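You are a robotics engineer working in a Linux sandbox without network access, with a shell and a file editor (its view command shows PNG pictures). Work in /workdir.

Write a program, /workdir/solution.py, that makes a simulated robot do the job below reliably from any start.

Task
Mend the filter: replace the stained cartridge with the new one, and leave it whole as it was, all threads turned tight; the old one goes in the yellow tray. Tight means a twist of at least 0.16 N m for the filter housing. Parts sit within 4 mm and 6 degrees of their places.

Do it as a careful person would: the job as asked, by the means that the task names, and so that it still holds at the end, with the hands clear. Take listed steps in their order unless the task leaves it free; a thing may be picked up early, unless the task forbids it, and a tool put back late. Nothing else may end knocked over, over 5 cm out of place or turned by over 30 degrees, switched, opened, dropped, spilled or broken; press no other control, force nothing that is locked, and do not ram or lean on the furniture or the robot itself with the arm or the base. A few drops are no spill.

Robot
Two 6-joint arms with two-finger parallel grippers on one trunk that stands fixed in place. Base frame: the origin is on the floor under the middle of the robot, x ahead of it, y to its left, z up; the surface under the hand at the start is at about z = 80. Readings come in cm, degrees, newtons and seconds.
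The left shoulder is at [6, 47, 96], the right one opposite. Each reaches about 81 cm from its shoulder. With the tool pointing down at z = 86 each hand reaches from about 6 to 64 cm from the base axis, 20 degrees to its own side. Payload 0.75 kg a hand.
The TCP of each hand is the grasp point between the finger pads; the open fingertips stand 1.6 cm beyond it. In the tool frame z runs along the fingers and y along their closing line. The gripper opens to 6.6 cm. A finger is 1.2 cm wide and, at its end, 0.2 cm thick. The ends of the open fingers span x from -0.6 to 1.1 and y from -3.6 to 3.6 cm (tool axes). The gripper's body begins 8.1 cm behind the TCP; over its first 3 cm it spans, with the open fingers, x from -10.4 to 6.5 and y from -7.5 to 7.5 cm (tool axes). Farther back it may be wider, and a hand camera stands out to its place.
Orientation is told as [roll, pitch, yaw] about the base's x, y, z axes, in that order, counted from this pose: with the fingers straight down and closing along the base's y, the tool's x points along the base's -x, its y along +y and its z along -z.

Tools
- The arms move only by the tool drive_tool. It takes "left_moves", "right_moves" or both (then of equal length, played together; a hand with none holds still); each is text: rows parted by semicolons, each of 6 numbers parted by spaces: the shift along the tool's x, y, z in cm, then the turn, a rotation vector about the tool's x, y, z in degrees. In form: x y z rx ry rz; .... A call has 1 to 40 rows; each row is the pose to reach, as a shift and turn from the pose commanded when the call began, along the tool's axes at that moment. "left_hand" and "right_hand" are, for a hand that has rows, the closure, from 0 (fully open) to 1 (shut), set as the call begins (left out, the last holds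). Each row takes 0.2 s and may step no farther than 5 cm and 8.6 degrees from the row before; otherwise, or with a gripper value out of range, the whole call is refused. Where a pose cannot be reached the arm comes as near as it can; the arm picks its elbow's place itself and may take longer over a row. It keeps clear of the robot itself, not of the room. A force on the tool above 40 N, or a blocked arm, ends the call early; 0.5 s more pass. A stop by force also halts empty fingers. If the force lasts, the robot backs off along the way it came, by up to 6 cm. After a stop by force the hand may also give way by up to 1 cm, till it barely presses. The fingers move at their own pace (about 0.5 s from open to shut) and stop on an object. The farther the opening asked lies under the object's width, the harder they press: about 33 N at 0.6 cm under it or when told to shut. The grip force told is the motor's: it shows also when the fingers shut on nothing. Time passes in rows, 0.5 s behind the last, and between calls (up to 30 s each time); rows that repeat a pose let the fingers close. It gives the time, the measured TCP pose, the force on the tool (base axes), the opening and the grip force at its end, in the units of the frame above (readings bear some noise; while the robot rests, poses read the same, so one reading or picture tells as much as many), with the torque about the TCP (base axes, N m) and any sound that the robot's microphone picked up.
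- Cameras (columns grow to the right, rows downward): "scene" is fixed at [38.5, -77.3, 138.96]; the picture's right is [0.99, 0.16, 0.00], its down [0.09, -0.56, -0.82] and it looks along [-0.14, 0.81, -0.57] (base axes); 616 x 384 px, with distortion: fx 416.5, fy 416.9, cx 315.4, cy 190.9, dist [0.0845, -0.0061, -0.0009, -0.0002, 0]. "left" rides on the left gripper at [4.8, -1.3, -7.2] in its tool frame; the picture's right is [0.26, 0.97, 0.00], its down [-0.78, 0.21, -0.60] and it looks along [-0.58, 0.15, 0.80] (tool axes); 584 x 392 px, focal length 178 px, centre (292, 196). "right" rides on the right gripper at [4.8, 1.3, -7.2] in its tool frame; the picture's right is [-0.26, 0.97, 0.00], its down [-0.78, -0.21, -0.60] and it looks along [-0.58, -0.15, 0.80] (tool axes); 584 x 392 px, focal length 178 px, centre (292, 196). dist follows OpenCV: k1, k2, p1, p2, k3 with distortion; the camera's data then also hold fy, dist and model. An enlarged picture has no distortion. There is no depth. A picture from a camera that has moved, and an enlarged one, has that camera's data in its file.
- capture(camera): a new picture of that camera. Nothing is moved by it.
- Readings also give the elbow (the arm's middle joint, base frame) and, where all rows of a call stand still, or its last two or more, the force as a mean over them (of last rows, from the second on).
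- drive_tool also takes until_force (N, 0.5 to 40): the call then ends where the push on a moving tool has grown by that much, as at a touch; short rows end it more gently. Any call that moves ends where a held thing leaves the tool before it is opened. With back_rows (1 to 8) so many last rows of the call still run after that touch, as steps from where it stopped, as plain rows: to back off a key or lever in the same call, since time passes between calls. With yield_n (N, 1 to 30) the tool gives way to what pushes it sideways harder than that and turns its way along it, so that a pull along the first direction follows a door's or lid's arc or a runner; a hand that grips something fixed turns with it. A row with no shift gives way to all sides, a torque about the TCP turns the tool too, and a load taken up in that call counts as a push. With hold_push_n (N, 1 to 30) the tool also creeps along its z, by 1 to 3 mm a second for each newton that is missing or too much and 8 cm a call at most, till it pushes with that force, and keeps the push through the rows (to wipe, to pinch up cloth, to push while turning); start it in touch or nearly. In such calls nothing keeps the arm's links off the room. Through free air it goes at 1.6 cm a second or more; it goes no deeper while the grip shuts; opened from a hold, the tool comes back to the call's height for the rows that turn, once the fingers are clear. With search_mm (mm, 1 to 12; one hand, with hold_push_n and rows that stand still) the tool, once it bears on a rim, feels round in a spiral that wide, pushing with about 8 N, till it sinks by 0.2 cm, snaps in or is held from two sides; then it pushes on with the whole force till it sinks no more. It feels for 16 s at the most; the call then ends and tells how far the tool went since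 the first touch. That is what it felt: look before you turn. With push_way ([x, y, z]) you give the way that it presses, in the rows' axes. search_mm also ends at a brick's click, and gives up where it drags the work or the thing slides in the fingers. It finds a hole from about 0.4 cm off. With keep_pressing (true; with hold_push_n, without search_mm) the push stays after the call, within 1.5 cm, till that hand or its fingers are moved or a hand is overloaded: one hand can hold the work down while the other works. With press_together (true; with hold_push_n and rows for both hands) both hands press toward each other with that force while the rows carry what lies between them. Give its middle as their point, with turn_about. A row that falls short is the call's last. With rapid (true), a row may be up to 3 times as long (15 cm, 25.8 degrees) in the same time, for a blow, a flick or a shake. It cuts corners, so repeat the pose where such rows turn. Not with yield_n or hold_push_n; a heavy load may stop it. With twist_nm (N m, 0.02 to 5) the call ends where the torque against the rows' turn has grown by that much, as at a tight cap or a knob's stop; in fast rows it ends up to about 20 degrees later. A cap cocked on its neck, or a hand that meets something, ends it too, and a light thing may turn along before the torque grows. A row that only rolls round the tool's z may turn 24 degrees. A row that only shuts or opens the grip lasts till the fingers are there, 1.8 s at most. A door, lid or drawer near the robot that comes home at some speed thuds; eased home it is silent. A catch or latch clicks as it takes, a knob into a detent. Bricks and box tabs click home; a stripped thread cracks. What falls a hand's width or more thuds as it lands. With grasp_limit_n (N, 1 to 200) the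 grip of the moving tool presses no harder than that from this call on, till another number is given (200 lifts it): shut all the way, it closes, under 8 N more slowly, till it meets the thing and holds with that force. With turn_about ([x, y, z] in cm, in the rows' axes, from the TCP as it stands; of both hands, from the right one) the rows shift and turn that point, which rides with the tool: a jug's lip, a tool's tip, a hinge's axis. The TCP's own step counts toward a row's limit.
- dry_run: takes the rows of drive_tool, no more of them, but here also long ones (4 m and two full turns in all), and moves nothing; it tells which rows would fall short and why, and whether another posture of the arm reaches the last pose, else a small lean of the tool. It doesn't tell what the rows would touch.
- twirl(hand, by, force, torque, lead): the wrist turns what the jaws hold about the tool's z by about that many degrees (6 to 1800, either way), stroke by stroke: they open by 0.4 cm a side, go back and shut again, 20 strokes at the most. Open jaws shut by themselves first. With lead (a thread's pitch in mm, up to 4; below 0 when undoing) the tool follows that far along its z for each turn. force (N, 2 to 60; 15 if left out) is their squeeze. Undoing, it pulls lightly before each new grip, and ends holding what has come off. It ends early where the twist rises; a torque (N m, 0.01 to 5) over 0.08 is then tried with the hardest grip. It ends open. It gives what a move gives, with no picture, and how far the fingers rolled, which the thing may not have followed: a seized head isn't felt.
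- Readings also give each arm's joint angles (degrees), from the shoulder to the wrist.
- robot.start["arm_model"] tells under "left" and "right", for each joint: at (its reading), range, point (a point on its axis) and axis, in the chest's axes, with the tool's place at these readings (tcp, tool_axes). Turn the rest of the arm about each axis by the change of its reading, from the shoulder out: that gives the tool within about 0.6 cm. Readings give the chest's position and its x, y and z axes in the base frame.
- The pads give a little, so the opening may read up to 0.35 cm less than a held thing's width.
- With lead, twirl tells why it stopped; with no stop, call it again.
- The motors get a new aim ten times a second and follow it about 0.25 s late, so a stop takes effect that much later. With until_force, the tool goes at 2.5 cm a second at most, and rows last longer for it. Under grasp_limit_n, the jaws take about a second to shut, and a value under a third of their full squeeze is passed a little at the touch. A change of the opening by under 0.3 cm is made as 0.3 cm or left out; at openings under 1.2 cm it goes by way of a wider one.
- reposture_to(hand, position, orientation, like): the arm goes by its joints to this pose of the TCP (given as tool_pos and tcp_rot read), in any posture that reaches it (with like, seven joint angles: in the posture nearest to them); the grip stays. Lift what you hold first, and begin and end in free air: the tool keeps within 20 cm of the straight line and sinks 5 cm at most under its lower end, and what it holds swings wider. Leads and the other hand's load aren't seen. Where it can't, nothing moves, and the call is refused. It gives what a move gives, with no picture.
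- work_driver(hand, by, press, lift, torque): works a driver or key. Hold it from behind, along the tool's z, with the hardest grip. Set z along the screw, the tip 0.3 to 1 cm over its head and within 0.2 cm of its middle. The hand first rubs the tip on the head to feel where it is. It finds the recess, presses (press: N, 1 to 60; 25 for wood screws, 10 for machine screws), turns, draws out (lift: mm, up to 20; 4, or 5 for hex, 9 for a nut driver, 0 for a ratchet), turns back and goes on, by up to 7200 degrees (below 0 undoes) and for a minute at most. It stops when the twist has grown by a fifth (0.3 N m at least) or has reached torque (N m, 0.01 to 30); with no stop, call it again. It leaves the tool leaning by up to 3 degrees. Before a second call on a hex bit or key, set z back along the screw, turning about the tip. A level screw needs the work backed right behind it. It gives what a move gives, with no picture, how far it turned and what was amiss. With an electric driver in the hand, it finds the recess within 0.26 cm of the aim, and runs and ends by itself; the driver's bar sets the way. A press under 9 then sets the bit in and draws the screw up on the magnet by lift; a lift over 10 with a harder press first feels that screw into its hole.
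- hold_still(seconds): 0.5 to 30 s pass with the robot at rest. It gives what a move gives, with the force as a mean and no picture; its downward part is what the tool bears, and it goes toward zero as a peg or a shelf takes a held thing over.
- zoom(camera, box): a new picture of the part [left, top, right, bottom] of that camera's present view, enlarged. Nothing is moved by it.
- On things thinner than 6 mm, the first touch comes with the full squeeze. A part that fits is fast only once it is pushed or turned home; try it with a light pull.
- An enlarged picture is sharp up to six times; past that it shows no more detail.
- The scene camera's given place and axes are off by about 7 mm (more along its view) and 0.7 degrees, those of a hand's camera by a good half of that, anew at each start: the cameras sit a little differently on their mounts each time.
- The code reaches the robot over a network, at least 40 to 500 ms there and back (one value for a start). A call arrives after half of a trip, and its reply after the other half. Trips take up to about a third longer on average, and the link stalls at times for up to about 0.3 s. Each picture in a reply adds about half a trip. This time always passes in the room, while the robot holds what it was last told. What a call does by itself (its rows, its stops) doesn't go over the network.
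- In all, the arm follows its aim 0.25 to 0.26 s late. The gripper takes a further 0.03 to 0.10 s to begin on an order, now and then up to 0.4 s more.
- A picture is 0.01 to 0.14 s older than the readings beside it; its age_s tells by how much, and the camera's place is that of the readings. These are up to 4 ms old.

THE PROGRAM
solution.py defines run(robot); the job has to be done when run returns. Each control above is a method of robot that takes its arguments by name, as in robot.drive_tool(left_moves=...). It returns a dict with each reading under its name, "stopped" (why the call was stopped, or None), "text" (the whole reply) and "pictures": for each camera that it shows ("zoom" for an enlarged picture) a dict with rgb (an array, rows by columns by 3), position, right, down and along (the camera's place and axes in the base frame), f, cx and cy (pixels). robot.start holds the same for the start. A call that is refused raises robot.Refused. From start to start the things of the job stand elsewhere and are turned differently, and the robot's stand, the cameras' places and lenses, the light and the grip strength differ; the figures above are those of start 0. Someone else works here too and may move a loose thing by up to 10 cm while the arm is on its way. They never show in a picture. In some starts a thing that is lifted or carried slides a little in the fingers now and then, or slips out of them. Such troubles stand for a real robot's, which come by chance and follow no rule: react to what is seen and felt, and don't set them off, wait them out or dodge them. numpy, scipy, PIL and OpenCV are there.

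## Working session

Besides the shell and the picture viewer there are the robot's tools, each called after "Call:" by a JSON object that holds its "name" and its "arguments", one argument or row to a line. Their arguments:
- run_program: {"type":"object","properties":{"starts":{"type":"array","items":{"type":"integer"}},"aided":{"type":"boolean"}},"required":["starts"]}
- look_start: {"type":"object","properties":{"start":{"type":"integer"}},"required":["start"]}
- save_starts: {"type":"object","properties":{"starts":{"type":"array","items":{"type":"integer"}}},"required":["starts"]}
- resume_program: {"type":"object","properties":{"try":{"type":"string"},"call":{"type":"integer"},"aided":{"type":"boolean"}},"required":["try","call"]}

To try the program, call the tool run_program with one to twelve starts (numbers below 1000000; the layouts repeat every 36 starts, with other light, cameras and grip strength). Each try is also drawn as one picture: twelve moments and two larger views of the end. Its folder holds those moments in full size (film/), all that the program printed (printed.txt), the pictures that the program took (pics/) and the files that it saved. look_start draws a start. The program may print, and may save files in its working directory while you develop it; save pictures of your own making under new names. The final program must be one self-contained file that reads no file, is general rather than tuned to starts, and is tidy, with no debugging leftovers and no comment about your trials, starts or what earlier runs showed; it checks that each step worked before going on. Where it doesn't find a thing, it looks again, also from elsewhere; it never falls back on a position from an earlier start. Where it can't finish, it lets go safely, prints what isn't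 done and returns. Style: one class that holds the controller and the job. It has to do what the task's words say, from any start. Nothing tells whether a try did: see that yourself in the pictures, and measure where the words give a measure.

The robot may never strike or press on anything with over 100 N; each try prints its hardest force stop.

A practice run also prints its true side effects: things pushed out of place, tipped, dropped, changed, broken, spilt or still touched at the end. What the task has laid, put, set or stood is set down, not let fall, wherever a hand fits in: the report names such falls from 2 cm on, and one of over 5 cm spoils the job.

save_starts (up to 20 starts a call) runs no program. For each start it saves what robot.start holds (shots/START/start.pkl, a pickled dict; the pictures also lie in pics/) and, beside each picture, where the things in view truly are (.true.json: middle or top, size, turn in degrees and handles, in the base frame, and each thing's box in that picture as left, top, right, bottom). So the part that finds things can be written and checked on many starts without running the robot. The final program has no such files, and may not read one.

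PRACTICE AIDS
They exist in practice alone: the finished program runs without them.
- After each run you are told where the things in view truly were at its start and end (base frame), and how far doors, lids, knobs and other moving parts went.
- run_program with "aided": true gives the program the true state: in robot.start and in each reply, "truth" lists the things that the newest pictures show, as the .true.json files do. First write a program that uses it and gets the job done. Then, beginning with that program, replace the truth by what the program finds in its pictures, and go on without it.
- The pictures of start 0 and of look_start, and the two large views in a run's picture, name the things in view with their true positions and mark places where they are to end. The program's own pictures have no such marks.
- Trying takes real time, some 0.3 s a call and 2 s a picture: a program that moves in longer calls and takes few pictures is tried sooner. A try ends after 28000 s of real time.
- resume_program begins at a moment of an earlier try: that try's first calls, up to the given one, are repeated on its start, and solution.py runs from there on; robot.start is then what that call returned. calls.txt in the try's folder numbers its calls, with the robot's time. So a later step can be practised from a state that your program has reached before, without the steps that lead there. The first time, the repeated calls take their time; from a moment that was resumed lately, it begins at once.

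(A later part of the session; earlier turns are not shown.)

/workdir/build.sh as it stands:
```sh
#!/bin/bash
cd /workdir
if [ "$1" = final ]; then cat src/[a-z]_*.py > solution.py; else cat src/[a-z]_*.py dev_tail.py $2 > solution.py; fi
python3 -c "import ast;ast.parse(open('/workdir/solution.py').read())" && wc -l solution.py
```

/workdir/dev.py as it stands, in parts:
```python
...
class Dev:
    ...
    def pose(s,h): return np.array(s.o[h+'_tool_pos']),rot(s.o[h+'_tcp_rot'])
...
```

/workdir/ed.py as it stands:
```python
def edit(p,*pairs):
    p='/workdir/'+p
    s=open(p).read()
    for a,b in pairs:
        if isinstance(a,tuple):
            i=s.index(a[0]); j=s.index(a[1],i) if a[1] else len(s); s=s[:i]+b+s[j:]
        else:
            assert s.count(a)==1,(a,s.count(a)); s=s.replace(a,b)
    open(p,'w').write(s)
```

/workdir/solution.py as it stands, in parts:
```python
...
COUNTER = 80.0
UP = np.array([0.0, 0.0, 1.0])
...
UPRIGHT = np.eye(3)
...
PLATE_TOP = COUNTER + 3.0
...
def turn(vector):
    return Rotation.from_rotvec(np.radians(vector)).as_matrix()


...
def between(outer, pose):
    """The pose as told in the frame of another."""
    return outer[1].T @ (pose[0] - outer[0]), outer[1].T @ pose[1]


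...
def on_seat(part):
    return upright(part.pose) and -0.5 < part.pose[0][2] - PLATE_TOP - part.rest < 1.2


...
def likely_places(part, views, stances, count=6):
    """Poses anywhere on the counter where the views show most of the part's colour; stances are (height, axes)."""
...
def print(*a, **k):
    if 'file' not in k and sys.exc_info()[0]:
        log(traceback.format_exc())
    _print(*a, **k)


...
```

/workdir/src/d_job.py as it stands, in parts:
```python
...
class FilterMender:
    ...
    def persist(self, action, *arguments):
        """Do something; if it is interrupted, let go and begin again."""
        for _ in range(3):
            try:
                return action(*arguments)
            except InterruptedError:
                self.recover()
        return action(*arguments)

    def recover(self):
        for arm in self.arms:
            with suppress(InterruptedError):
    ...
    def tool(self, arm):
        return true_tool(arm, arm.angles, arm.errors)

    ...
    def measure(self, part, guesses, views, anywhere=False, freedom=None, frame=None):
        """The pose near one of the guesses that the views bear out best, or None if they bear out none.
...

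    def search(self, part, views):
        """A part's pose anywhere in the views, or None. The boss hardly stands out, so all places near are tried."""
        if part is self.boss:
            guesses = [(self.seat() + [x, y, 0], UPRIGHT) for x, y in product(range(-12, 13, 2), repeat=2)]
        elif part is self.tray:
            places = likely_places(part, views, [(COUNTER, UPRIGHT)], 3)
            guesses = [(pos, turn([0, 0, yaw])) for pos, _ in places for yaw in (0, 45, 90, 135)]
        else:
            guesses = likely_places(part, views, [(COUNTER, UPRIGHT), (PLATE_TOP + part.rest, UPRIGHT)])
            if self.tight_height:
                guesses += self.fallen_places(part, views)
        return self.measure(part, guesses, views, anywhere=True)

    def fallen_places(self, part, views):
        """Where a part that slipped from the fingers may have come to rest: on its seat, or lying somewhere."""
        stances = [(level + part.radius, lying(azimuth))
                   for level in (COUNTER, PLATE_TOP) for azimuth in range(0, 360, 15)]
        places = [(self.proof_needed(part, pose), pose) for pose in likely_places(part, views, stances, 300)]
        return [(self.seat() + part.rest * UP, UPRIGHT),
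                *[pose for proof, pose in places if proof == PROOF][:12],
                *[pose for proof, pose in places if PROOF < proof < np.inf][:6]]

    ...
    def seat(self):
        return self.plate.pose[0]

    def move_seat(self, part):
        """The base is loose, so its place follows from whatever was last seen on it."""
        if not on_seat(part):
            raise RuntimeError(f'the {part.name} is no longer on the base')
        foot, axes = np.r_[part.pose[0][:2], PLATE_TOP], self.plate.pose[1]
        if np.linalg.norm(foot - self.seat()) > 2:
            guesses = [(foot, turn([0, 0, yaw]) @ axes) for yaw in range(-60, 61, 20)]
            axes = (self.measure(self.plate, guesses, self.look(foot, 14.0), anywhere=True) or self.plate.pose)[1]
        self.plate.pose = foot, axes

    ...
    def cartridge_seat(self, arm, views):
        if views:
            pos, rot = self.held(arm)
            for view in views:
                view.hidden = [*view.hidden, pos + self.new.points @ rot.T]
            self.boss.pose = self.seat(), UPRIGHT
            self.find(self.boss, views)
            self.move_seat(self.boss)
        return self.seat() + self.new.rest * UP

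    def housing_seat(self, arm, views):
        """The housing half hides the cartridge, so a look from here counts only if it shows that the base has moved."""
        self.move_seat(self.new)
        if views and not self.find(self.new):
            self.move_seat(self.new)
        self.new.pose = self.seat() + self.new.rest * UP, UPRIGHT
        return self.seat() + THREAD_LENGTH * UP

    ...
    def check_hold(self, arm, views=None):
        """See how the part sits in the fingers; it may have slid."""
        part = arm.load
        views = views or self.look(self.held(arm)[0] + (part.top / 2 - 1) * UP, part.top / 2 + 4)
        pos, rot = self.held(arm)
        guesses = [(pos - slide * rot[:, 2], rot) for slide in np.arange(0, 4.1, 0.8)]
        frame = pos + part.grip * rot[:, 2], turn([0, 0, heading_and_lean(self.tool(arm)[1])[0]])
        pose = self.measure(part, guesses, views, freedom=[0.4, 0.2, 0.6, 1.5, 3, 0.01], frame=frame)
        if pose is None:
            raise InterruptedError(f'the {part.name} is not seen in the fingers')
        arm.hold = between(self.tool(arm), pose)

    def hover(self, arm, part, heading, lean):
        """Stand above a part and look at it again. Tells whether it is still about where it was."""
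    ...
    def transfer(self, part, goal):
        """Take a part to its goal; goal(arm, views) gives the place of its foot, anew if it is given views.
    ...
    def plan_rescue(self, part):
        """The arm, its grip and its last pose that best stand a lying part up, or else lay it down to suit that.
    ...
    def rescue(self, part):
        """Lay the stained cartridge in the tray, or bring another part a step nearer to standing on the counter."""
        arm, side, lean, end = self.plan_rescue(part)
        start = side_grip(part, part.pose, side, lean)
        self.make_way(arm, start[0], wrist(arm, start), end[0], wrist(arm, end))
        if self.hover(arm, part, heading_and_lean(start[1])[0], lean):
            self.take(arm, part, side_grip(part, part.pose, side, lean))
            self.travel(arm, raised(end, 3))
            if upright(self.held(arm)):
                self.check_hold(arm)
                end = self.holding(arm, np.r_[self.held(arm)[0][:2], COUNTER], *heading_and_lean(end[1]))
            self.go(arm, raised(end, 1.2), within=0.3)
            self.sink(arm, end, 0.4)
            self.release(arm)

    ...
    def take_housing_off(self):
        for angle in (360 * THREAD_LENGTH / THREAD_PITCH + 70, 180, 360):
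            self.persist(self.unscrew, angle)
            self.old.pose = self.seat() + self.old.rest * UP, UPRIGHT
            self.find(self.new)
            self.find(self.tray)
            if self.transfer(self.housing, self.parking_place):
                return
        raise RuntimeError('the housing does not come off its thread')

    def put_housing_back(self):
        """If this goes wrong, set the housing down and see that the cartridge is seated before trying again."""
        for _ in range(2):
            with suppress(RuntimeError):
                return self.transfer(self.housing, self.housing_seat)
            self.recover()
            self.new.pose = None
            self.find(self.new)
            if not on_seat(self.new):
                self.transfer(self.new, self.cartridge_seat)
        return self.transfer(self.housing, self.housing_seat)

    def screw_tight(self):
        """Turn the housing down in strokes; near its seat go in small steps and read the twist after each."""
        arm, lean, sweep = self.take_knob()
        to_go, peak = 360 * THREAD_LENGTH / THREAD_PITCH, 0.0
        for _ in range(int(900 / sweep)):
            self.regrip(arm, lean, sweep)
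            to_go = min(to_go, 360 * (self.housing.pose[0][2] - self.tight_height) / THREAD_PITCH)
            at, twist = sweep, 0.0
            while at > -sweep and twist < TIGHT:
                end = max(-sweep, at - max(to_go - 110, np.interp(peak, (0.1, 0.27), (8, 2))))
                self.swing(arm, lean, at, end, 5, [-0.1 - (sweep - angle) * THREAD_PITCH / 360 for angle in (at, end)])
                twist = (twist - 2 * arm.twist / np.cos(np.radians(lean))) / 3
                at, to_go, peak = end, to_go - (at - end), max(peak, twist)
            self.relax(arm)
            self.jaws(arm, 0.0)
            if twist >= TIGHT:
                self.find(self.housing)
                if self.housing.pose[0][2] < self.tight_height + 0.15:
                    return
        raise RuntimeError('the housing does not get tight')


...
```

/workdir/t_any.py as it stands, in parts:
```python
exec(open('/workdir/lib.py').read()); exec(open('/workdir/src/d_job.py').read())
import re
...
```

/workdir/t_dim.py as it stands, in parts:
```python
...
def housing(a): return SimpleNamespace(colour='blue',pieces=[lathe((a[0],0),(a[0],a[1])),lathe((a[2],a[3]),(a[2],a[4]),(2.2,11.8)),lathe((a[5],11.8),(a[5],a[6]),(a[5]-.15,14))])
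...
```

View /tmp/s.png

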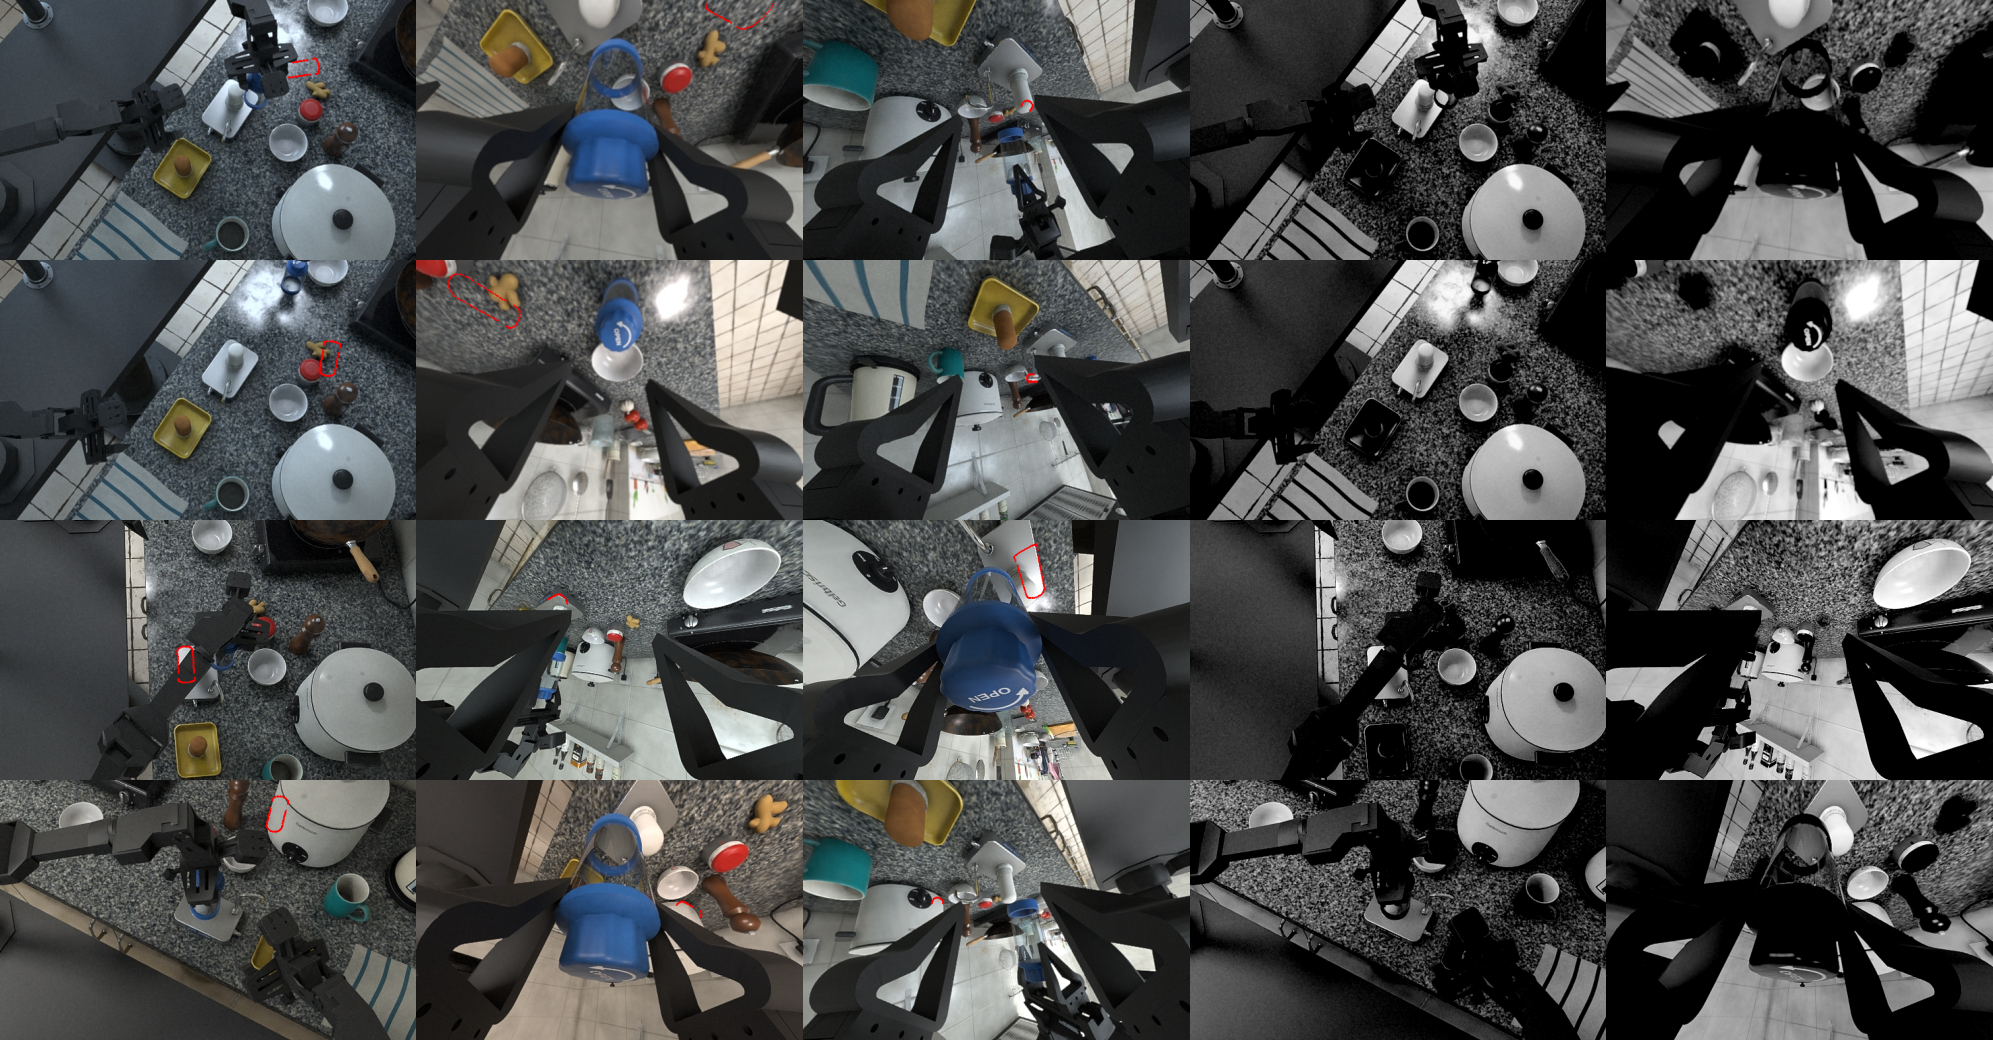

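```bash
cd /workdir; cat > /tmp/e.py <<'E'
import sys; sys.path.insert(0,'/workdir')
from ed import edit
edit('src/d_job.py',
(("    def search(self","    def fallen_places("),'''    def search(self, part, views):
        """A part's pose anywhere in the views, or None.

        White hardly stands out from the plate, so for a white part on it all places near the last one are tried."""
        guesses = []
        if part.colour == 'white' and part.pose and on_seat(part):
            guesses = [(part.pose[0] + [x, y, 0], UPRIGHT) for x, y in product(range(-12, 13, 2), repeat=2)]
        if part is self.tray:
            places = likely_places(part, views, [(COUNTER, UPRIGHT)], 3)
            guesses = [(pos, turn([0, 0, yaw])) for pos, _ in places for yaw in (0, 45, 90, 135)]
        elif part is not self.boss:
            guesses += likely_places(part, views, [(COUNTER, UPRIGHT), (PLATE_TOP + part.rest, UPRIGHT)])
            if self.tight_height:
                guesses += self.fallen_places(part, views)
        return self.measure(part, guesses, views, anywhere=True)

'''),
("""    def move_seat(self, part):""",'''    def seated_pose(self, part):
        return self.seat() + part.rest * UP, UPRIGHT

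    def move_seat(self, part):'''),
("return [(self.seat() + part.rest * UP, UPRIGHT),","return [self.seated_pose(part),"),
("self.boss.pose = self.seat(), UPRIGHT","self.boss.pose = self.seated_pose(self.boss)"),
("        return self.seat() + self.new.rest * UP\n","        return self.seated_pose(self.new)[0]\n"),
("self.new.pose = self.seat() + self.new.rest * UP, UPRIGHT","self.new.pose = self.seated_pose(self.new)"),
("self.old.pose = self.seat() + self.old.rest * UP, UPRIGHT","self.old.pose = self.seated_pose(self.old)"),
("            self.new.pose = None\n","            self.new.pose = self.seated_pose(self.new)\n"))
E
python3 /tmp/e.py; awk 'length>120{print FILENAME":"FNR": "$0}' src/*.py; ./build.sh final; mkdir -p old/src_039; cp src/*.py old/src_039/; cp solution.py old/solution_039.py; grep -n "truth\|open(\|pickle\|log(" solution.py
```

```text
1469 solution.py
187:    light = np.log(cv2.cvtColor(view.rgb, cv2.COLOR_RGB2GRAY).astype(np.float32) + 12)
369:            value = np.log((np.clip(3 * least - 1.3 * most, 0, least) + 25) / 95) / 0.7
1061:        """Take these views, the scene camera's first, as the truth that later pictures are placed by."""
```

Call:
{"name": "run_program", "arguments": {
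  "starts": [201,242,283,324,365,406]
}}

```text
start 201: the program ran to its end; ended at 801 s after 404 calls; force stops 0; side effects: none; picture: runs/039_start201/film.png
truly, at the start (base frame, cm): cartridge middle [47.3, 16.6, 84.6], turned 162.0 degrees; filter housing middle [41.5, 5.0, 90.0], turned -90.0 degrees; stained cartridge middle [41.5, 5.0, 88.8], turned -90.0 degrees; scrap top [40.0, -17.5, 80.4], turned -88.0 degrees; yellow tray middle [40.0, -17.5, 81.1], turned -88.0 degrees; water filter base middle [41.5, 1.2, 87.0], turned -90.0 degrees; small rice bowl middle [48.2, 44.0, 82.8], turned -100.0 degrees; small sauce bowl middle [59.5, 3.0, 82.5], turned -120.0 degrees; mug middle [59.0, -26.0, 84.7], turned -120.0 degrees; rice cooker heat dial middle [64.3, -8.8, 85.2], turned to 210.0 degrees (shut 210.0, open 0.0)
truly, at the end (base frame, cm): cartridge middle [41.6, 5.0, 88.8], turned 98.0 degrees; filter housing middle [41.5, 5.0, 90.0], turned -14.0 degrees; stained cartridge middle [40.2, -17.4, 85.0], turned -125.0 degrees; scrap top [40.0, -17.5, 80.4], turned -88.0 degrees; yellow tray middle [40.0, -17.5, 81.1], turned -88.0 degrees; water filter base middle [41.5, 1.2, 87.0], turned -90.0 degrees; small rice bowl middle [48.2, 44.0, 82.8], turned -100.0 degrees; mug middle [59.0, -26.0, 84.7], turned -120.0 degrees; dial middle [60.0, 14.0, 84.8], turned to 0.0 degrees (shut 0.0, open 355.0); ginger root middle [58.5, 22.0, 81.1], turned -10.0 degrees; rice cooker heat dial middle [64.3, -8.8, 85.2], turned to 210.0 degrees (shut 210.0, open 0.0); kitchen timer middle [60.0, 14.0, 81.7], turned -100.0 degrees; small sauce bowl middle [59.5, 3.0, 82.5], turned -120.0 degrees; striped tea towel middle [41.1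, -44.7, 80.1], its own corners [[29.8, -31.2, 80.1], [29.4, -57.0, 80.1], [51.6, -57.7, 80.3], [52.1, -32.0, 80.1]], 100% lying open; induction plate heat dial middle [61.4, 39.0, 83.7], turned to 210.0 degrees (shut 210.0, open 0.0); pepper mill's head middle [70.0, 10.0, 94.7], turned to 0.0 degrees (shut 0.0, open 360.0)
truly, parts that move: rice cooker heat dial turns from 210 (shut) to 0 (open) degrees: 210 at the start, 210 to 210 on the way, 210 at the end; induction plate heat dial turns from 210 (shut) to 0 (open) degrees: 210 at the start, 210 to 210 on the way, 210 at the end; dial turns from 0 (shut) to 355 (open) degrees: 0 at the start, 0 to 0 on the way, 0 at the end; pepper mill's head turns from 0 (shut) to 360 (open) degrees: 0 at the start, 0 to 0 on the way, 0 at the end; kettle switch turns from 0 (shut) to 14 (open) degrees: 0 at the start, 0 to 0 on the way, 0 at the end; kettle lid turns from 0 (shut) to 82 (open) degrees: -0 at the start, -0 to -0 on the way, -0 at the end
The filter is mended.

start 242: the program ran to its end; ended at 650 s after 405 calls; force stops 0; side effects: none; picture: runs/039_start242/film.png
truly, at the start (base frame, cm): cartridge middle [41.9, 19.4, 84.6], turned 147.0 degrees; filter housing middle [41.5, 5.0, 90.0], turned -90.0 degrees; stained cartridge middle [41.5, 5.0, 88.8], turned -90.0 degrees; scrap top [40.0, -17.5, 80.4], turned -88.0 degrees; yellow tray middle [40.0, -17.5, 81.1], turned -88.0 degrees; water filter base middle [41.5, 1.2, 87.0], turned -90.0 degrees; mug middle [59.0, -26.0, 84.7], turned -120.0 degrees; rice cooker heat dial middle [64.3, -8.8, 85.2], turned to 210.0 degrees (shut 210.0, open 0.0); small sauce bowl middle [59.5, 3.0, 82.5], turned -120.0 degrees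; dial middle [60.0, 14.0, 84.8], turned to 0.0 degrees (shut 0.0, open 355.0); striped tea towel middle [41.1, -44.7, 80.1], its own corners [[29.8, -31.2, 80.1], [29.4, -57.0, 80.1], [51.6, -57.7, 80.3], [52.1, -32.0, 80.1]], 100% lying open; kitchen timer middle [60.0, 14.0, 81.7], turned -100.0 degrees; ginger root middle [58.5, 22.0, 81.1], turned -10.0 degrees; pepper mill's head middle [70.0, 10.0, 94.7], turned to 0.0 degrees (shut 0.0, open 360.0); rice cooker lid middle [77.3, -10.2, 101.5], turned -96.0 degrees
truly, at the end (base frame, cm): cartridge middle [41.6, 5.0, 88.8], turned 105.0 degrees; filter housing middle [41.5, 5.0, 90.0], turned -10.0 degrees; stained cartridge middle [40.1, -17.3, 85.0], turned -125.0 degrees; scrap top [40.0, -17.5, 80.4], turned -88.0 degrees; yellow tray middle [40.0, -17.5, 81.1], turned -88.0 degrees; water filter base middle [41.5, 1.2, 87.0], turned -90.0 degrees; small rice bowl middle [48.2, 44.0, 82.8], turned -100.0 degrees; dial middle [60.0, 14.0, 84.8], turned to 0.0 degrees (shut 0.0, open 355.0); mug middle [59.0, -26.0, 84.7], turned -120.0 degrees; ginger root middle [58.5, 22.0, 81.1], turned -10.0 degrees; kitchen timer middle [60.0, 14.0, 81.7], turned -100.0 degrees; rice cooker heat dial middle [64.3, -8.8, 85.2], turned to 210.0 degrees (shut 210.0, open 0.0); small sauce bowl middle [59.5, 3.0, 82.5], turned -120.0 degrees; striped tea towel middle [41.1, -44.7, 80.1], its own corners [[29.8, -31.2, 80.1], [29.4, -57.0, 80.1], [51.6, -57.7, 80.3], [52.1, -32.0, 80.1]], 100% lying open; induction plate heat dial middle [61.4, 39.0, 83.7], turned to 210.0 degrees (shut 210.0, open 0.0); pepper mill's head middle [70.0, 10.0, 94.7], turned to 0.0 degrees (shut 0.0, open 360.0)
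truly, parts that move: rice cooker heat dial turns from 210 (shut) to 0 (open) degrees: 210 at the start, 210 to 210 on the way, 210 at the end; dial turns from 0 (shut) to 355 (open) degrees: 0 at the start, 0 to 0 on the way, 0 at the end; pepper mill's head turns from 0 (shut) to 360 (open) degrees: 0 at the start, 0 to 0 on the way, 0 at the end; induction plate heat dial turns from 210 (shut) to 0 (open) degrees: 210 at the start, 210 to 210 on the way, 210 at the end; kettle switch turns from 0 (shut) to 14 (open) degrees: 0 at the start, 0 to 0 on the way, 0 at the end
The filter is mended.

start 283: the program ran to its end; ended at 704 s after 459 calls; force stops 0; side effects: none; picture: runs/039_start283/film.png
truly, at the start (base frame, cm): cartridge middle [33.0, 15.6, 84.6], turned -20.0 degrees; filter housing middle [36.5, 0.0, 90.0], turned -90.0 degrees; stained cartridge middle [36.5, 0.0, 88.8], turned -90.0 degrees; scrap top [35.0, -22.5, 80.4], turned -88.0 degrees; yellow tray middle [35.0, -22.5, 81.1], turned -88.0 degrees; water filter base middle [36.5, -3.8, 87.0], turned -90.0 degrees; mug middle [54.0, -31.0, 84.7], turned -120.0 degrees; dial middle [55.0, 9.0, 84.8], turned to 0.0 degrees (shut 0.0, open 355.0); rice cooker heat dial middle [59.3, -13.8, 85.2], turned to 210.0 degrees (shut 210.0, open 0.0); kitchen timer middle [55.0, 9.0, 81.7], turned -100.0 degrees; ginger root middle [53.5, 17.0, 81.1], turned -10.0 degrees; pepper mill's head middle [65.0, 5.0, 94.7], turned to 0.0 degrees (shut 0.0, open 360.0); small sauce bowl middle [54.5, -2.0, 82.5], turned -120.0 degrees; small rice bowl middle [43.2, 39.0, 82.8], turned -100.0 degrees; striped tea towel middle [36.1, -49.7, 80.1], its own corners [[24.8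, -36.2, 80.1], [24.4, -62.0, 80.1], [46.6, -62.7, 80.3], [47.1, -37.0, 80.1]], 100% lying open; rice cooker lid middle [72.3, -15.2, 101.5], turned -96.0 degrees
truly, at the end (base frame, cm): cartridge middle [36.5, 0.0, 88.8], turned -58.0 degrees; filter housing middle [36.5, 0.0, 90.0], turned 15.0 degrees; stained cartridge middle [35.0, -22.4, 85.0], turned -136.0 degrees; scrap top [35.0, -22.5, 80.4], turned -88.0 degrees; yellow tray middle [35.0, -22.5, 81.1], turned -88.0 degrees; water filter base middle [36.5, -3.8, 87.0], turned -90.0 degrees; small rice bowl middle [43.2, 39.0, 82.8], turned -100.0 degrees; dial middle [55.0, 9.0, 84.8], turned to 0.0 degrees (shut 0.0, open 355.0); ginger root middle [53.5, 17.0, 81.1], turned -10.0 degrees; kitchen timer middle [55.0, 9.0, 81.7], turned -100.0 degrees; mug middle [54.0, -31.0, 84.7], turned -120.0 degrees; rice cooker heat dial middle [59.3, -13.8, 85.2], turned to 210.0 degrees (shut 210.0, open 0.0); small sauce bowl middle [54.5, -2.0, 82.5], turned -120.0 degrees; induction plate heat dial middle [56.4, 34.0, 83.7], turned to 210.0 degrees (shut 210.0, open 0.0); striped tea towel middle [36.1, -49.7, 80.1], its own corners [[24.8, -36.2, 80.1], [24.4, -62.0, 80.1], [46.6, -62.7, 80.3], [47.1, -37.0, 80.1]], 100% lying open; pepper mill's head middle [65.0, 5.0, 94.7], turned to 0.0 degrees (shut 0.0, open 360.0)
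truly, parts that move: dial turns from 0 (shut) to 355 (open) degrees: 0 at the start, 0 to 0 on the way, 0 at the end; rice cooker heat dial turns from 210 (shut) to 0 (open) degrees: 210 at the start, 210 to 210 on the way, 210 at the end; pepper mill's head turns from 0 (shut) to 360 (open) degrees: 0 at the start, 0 to 0 on the way, 0 at the end; induction plate heat dial turns from 210 (shut) to 0 (open) degrees: 210 at the start, 210 to 210 on the way, 210 at the end; kettle switch turns from 0 (shut) to 14 (open) degrees: 0 at the start, 0 to 0 on the way, 0 at the end
The filter is mended.

start 324: the program ran to its end; ended at 700 s after 418 calls; force stops 0; side effects: none; picture: runs/039_start324/film.png
truly, at the start (base frame, cm): cartridge middle [39.6, 14.4, 84.6], turned 41.0 degrees; filter housing middle [41.5, -5.0, 90.0], turned -90.0 degrees; stained cartridge middle [41.5, -5.0, 88.8], turned -90.0 degrees; scrap top [40.0, -27.5, 80.4], turned -88.0 degrees; water filter base middle [41.5, -8.8, 87.0], turned -90.0 degrees; yellow tray middle [40.0, -27.5, 81.1], turned -88.0 degrees; dial middle [60.0, 4.0, 84.8], turned to 0.0 degrees (shut 0.0, open 355.0); small sauce bowl middle [59.5, -7.0, 82.5], turned -120.0 degrees; rice cooker heat dial middle [64.3, -18.8, 85.2], turned to 210.0 degrees (shut 210.0, open 0.0); kitchen timer middle [60.0, 4.0, 81.7], turned -100.0 degrees; ginger root middle [58.5, 12.0, 81.1], turned -10.0 degrees; mug middle [59.0, -36.0, 84.7], turned -120.0 degrees; small rice bowl middle [48.2, 34.0, 82.8], turned -100.0 degrees; pepper mill's head middle [70.0, 0.0, 94.7], turned to 0.0 degrees (shut 0.0, open 360.0)
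truly, at the end (base frame, cm): cartridge middle [41.5, -5.0, 88.8], turned 79.0 degrees; filter housing middle [41.5, -5.0, 90.0], turned -27.0 degrees; stained cartridge middle [40.3, -27.5, 85.0], turned -140.0 degrees; scrap top [40.0, -27.5, 80.4], turned -88.0 degrees; yellow tray middle [40.0, -27.5, 81.1], turned -88.0 degrees; water filter base middle [41.5, -8.8, 87.0], turned -90.0 degrees; small rice bowl middle [48.2, 34.0, 82.8], turned -100.0 degrees; dial middle [60.0, 4.0, 84.8], turned to 0.0 degrees (shut 0.0, open 355.0); ginger root middle [58.5, 12.0, 81.1], turned -10.0 degrees; kitchen timer middle [60.0, 4.0, 81.7], turned -100.0 degrees; mug middle [59.0, -36.0, 84.7], turned -120.0 degrees; small sauce bowl middle [59.5, -7.0, 82.5], turned -120.0 degrees; rice cooker heat dial middle [64.3, -18.8, 85.2], turned to 210.0 degrees (shut 210.0, open 0.0); induction plate heat dial middle [61.4, 29.0, 83.7], turned to 210.0 degrees (shut 210.0, open 0.0); pepper mill's head middle [70.0, 0.0, 94.7], turned to 0.0 degrees (shut 0.0, open 360.0); striped tea towel middle [41.1, -54.7, 80.1], its own corners [[29.8, -41.2, 80.1], [29.4, -67.0, 80.1], [51.6, -67.7, 80.3], [52.1, -42.0, 80.1]], 100% lying open
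truly, parts that move: dial turns from 0 (shut) to 355 (open) degrees: 0 at the start, 0 to 0 on the way, 0 at the end; rice cooker heat dial turns from 210 (shut) to 0 (open) degrees: 210 at the start, 210 to 210 on the way, 210 at the end; pepper mill's head turns from 0 (shut) to 360 (open) degrees: 0 at the start, 0 to 0 on the way, 0 at the end; induction plate heat dial turns from 210 (shut) to 0 (open) degrees: 210 at the start, 210 to 210 on the way, 210 at the end; kettle lid turns from 0 (shut) to 82 (open) degrees: -0 at the start, -0 to -0 on the way, -0 at the end; kettle switch turns from 0 (shut) to 14 (open) degrees: 0 at the start, 0 to 0 on the way, 0 at the end
The filter is mended.

start 365: the program ran to its end; ended at 676 s after 417 calls; force stops 0; side effects: none; picture: runs/039_start365/film.png
truly, at the start (base frame, cm): cartridge middle [32.4, 20.0, 84.6], turned 124.0 degrees; filter housing middle [36.5, 0.0, 90.0], turned -90.0 degrees; stained cartridge middle [36.5, 0.0, 88.8], turned -90.0 degrees; scrap top [35.0, -22.5, 80.4], turned -88.0 degrees; water filter base middle [36.5, -3.8, 87.0], turned -90.0 degrees; yellow tray middle [35.0, -22.5, 81.1], turned -88.0 degrees; dial middle [55.0, 9.0, 84.8], turned to 0.0 degrees (shut 0.0, open 355.0); kitchen timer middle [55.0, 9.0, 81.7], turned -100.0 degrees; ginger root middle [53.5, 17.0, 81.1], turned -10.0 degrees; small sauce bowl middle [54.5, -2.0, 82.5], turned -120.0 degrees; mug middle [54.0, -31.0, 84.7], turned -120.0 degrees; rice cooker heat dial middle [59.3, -13.8, 85.2], turned to 210.0 degrees (shut 210.0, open 0.0); pepper mill's head middle [65.0, 5.0, 94.7], turned to 0.0 degrees (shut 0.0, open 360.0); small rice bowl middle [43.2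, 39.0, 82.8], turned -100.0 degrees; pepper mill middle [65.0, 5.0, 86.1], turned -90.0 degrees; rice cooker lid middle [72.3, -15.1, 101.5], turned -96.0 degrees
truly, at the end (base frame, cm): cartridge middle [36.6, 0.0, 88.8], turned 98.0 degrees; filter housing middle [36.5, 0.1, 90.0], turned -23.0 degrees; stained cartridge middle [34.7, -22.6, 85.0], turned -121.0 degrees; scrap top [35.0, -22.5, 80.4], turned -88.0 degrees; yellow tray middle [35.0, -22.5, 81.1], turned -88.0 degrees; water filter base middle [36.5, -3.8, 87.0], turned -90.0 degrees; small rice bowl middle [43.2, 39.0, 82.8], turned -100.0 degrees; dial middle [55.0, 9.0, 84.8], turned to 0.0 degrees (shut 0.0, open 355.0); ginger root middle [53.5, 17.0, 81.1], turned -10.0 degrees; mug middle [54.0, -31.0, 84.7], turned -120.0 degrees; kitchen timer middle [55.0, 9.0, 81.7], turned -100.0 degrees; rice cooker heat dial middle [59.3, -13.8, 85.2], turned to 210.0 degrees (shut 210.0, open 0.0); small sauce bowl middle [54.5, -2.0, 82.5], turned -120.0 degrees; induction plate heat dial middle [56.4, 34.0, 83.7], turned to 210.0 degrees (shut 210.0, open 0.0); striped tea towel middle [36.1, -49.7, 80.1], its own corners [[24.8, -36.2, 80.1], [24.4, -62.0, 80.1], [46.6, -62.7, 80.3], [47.1, -36.9, 80.1]], 100% lying open; pepper mill's head middle [65.0, 5.0, 94.7], turned to 0.0 degrees (shut 0.0, open 360.0)
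truly, parts that move: dial turns from 0 (shut) to 355 (open) degrees: 0 at the start, 0 to 0 on the way, 0 at the end; rice cooker heat dial turns from 210 (shut) to 0 (open) degrees: 210 at the start, 210 to 210 on the way, 210 at the end; pepper mill's head turns from 0 (shut) to 360 (open) degrees: 0 at the start, 0 to 0 on the way, 0 at the end; induction plate heat dial turns from 210 (shut) to 0 (open) degrees: 210 at the start, 210 to 210 on the way, 210 at the end; kettle switch turns from 0 (shut) to 14 (open) degrees: 0 at the start, 0 to 0 on the way, 0 at the end
The filter is mended.

start 406: the program ran to its end; ended at 796 s after 527 calls; force stops 0; side effects: none; picture: runs/039_start406/film.png
truly, at the start (base frame, cm): cartridge middle [48.5, 11.3, 84.6], turned 83.0 degrees; filter housing middle [46.5, -5.0, 90.0], turned -90.0 degrees; stained cartridge middle [46.5, -5.0, 88.8], turned -90.0 degrees; scrap top [45.0, -27.5, 80.4], turned -88.0 degrees; yellow tray middle [45.0, -27.5, 81.1], turned -88.0 degrees; water filter base middle [46.5, -8.8, 87.0], turned -90.0 degrees; small rice bowl middle [53.2, 34.0, 82.8], turned -100.0 degrees
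truly, at the end (base frame, cm): cartridge middle [46.3, -5.1, 88.8], turned 43.0 degrees; filter housing middle [46.3, -5.0, 90.0], turned -13.0 degrees; stained cartridge middle [45.2, -27.4, 85.0], turned -101.0 degrees; scrap top [45.0, -27.5, 80.4], turned -88.0 degrees; yellow tray middle [45.0, -27.5, 81.1], turned -88.0 degrees; water filter base middle [46.4, -8.9, 87.0], turned -89.0 degrees; small rice bowl middle [53.2, 34.0, 82.8], turned -100.0 degrees; dial middle [65.0, 4.0, 84.8], turned to 0.0 degrees (shut 0.0, open 355.0); ginger root middle [63.5, 12.0, 81.1], turned -10.0 degrees; kitchen timer middle [65.0, 4.0, 81.7], turned -100.0 degrees; mug middle [64.0, -36.0, 84.7], turned -120.0 degrees; small sauce bowl middle [64.5, -7.0, 82.5], turned -120.0 degrees; rice cooker heat dial middle [69.3, -18.8, 85.2], turned to 210.0 degrees (shut 210.0, open 0.0); induction plate heat dial middle [66.4, 29.0, 83.7], turned to 210.0 degrees (shut 210.0, open 0.0); pepper mill's head middle [75.0, 0.0, 94.7], turned to 0.0 degrees (shut 0.0, open 360.0); striped tea towel middle [46.1, -54.7, 80.1], its own corners [[34.8, -41.3, 80.1], [34.4, -67.0, 80.1], [56.6, -67.7, 80.3], [57.1, -42.0, 80.1]], 100% lying open
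truly, parts that move: induction plate heat dial turns from 210 (shut) to 0 (open) degrees: 210 at the start, 210 to 210 on the way, 210 at the end; rice cooker heat dial turns from 210 (shut) to 0 (open) degrees: 210 at the start, 210 to 210 on the way, 210 at the end; dial turns from 0 (shut) to 355 (open) degrees: 0 at the start, 0 to 0 on the way, 0 at the end; pepper mill's head turns from 0 (shut) to 360 (open) degrees: 0 at the start, 0 to 0 on the way, 0 at the end; kettle lid turns from 0 (shut) to 82 (open) degrees: -0 at the start, -0 to -0 on the way, -0 at the end; kettle switch turns from 0 (shut) to 14 (open) degrees: 0 at the start, 0 to 0 on the way, 0 at the end
The filter is mended.
```

```bash
cd /workdir; ls runs/039_start406 runs/039_start406/film; ls runs/039_start406/pics | wc -l; tail -32 runs/039_start406/calls.txt | cut -c1-230; grep -c "" runs/039_*/calls.txt; grep -i "stop\|left the" runs/039_*/calls.txt | cut -c1-200 | head
```

```text
runs/039_start406:
calls.txt
film
film.png
pics
printed.txt
solution.py

runs/039_start406/film:
00_0s.png
01_35s.png
02_81s.png
03_126s.png
04_158s.png
05_198s.png
06_247s.png
07_308s.png
08_385s.png
09_532s.png
10_662s.png
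11_796s.png
314
496 751.4 s drive_tool
497 753.1 s drive_tool
498 755.0 s drive_tool
499 756.8 s drive_tool
500 758.5 s drive_tool
501 760.4 s drive_tool
502 762.2 s drive_tool
503 764.0 s drive_tool
504 765.8 s drive_tool
505 767.2 s drive_tool
506 768.1 s drive_tool
507 769.1 s drive_tool
508 774.1 s drive_tool
509 775.1 s drive_tool
510 775.2 s zoom
511 775.4 s zoom
512 775.5 s capture
513 777.7 s drive_tool
514 778.9 s drive_tool
515 780.1 s drive_tool
516 781.4 s drive_tool
517 782.4 s drive_tool
518 784.0 s drive_tool
519 785.6 s drive_tool
520 787.2 s drive_tool
521 788.2 s drive_tool
522 789.1 s drive_tool
523 789.2 s zoom
524 789.4 s zoom
525 789.5 s capture
526 792.2 s drive_tool
527 795.6 s drive_tool
runs/039_start201/calls.txt:404
runs/039_start242/calls.txt:405
runs/039_start283/calls.txt:459
runs/039_start324/calls.txt:418
runs/039_start365/calls.txt:417
runs/039_start406/calls.txt:527
```

View /workdir/runs/039_start406/film.png

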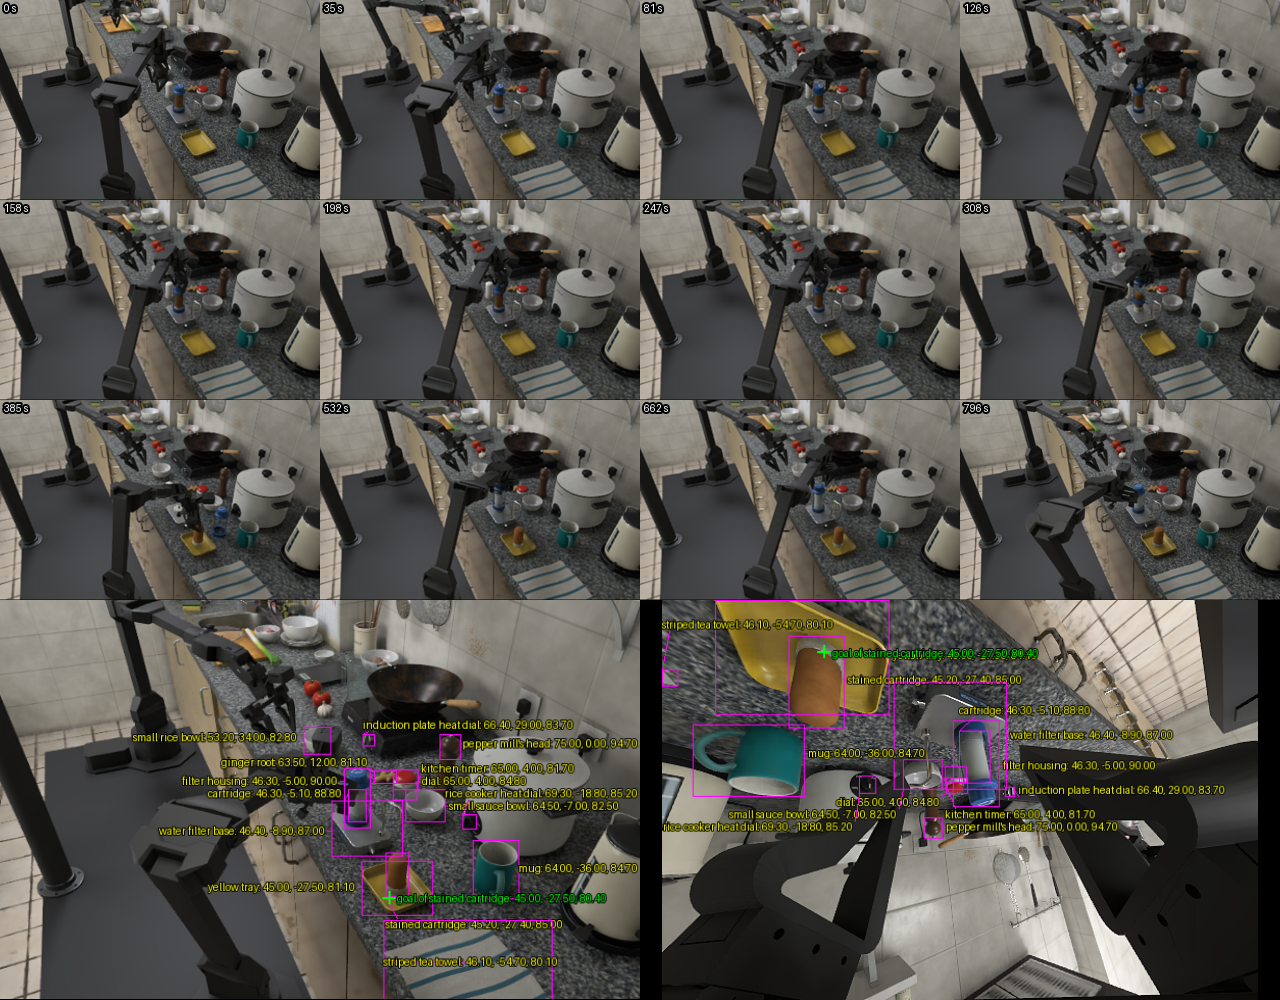

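```bash
cd /workdir; cat > /tmp/e.py <<'E'
import sys; sys.path.insert(0,'/workdir')
from ed import edit
edit('src/d_job.py',
("""            except InterruptedError:
                self.recover()
        return action(*arguments)

    def recover(self):
""","""            except InterruptedError as trouble:
                self.recover(trouble)
        return action(*arguments)

    def recover(self, trouble):
        print(f'Trying again: {trouble}.')
"""),
("""            except InterruptedError:
                self.recover()
                seen = False""","""            except InterruptedError as trouble:
                self.recover(trouble)
                seen = False"""),
("""            with suppress(RuntimeError):
                return self.transfer(self.housing, self.housing_seat)
            self.recover()
""","""            try:
                return self.transfer(self.housing, self.housing_seat)
            except RuntimeError as trouble:
                self.recover(trouble)
"""),
("""        arm.hold = between(self.tool(arm), pose)

    def hover""","""        if np.linalg.norm(pose[0] - pos) > 1:
            print(f'The {part.name} has slid in the fingers.')
        arm.hold = between(self.tool(arm), pose)

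    def hover"""),
("""                if self.housing.pose[0][2] < self.tight_height + 0.15:
                    return
""","""                if self.housing.pose[0][2] < self.tight_height + 0.15:
                    print(f'The housing is down on its seat, tightened with about {twist:.2f} N m.')
                    return
"""),
("as the truth that later pictures are placed by","as the reference that later pictures are placed by"),
("""        arm, side, lean, end = self.plan_rescue(part)
""","""        print(f'The {part.name} lies on its side; picking it up.')
        arm, side, lean, end = self.plan_rescue(part)
"""))
E
python3 /tmp/e.py; awk 'length>120{print FILENAME":"FNR": "$0}' src/*.py; grep -n "recover(" src/d_job.py; ./build.sh final; mkdir -p old/src_040; cp src/*.py old/src_040/; cp solution.py old/solution_040.py
```

```text
47:                self.recover(trouble)
50:    def recover(self, trouble):
619:                self.recover(trouble)
773:                self.recover(trouble)
1475 solution.py
```

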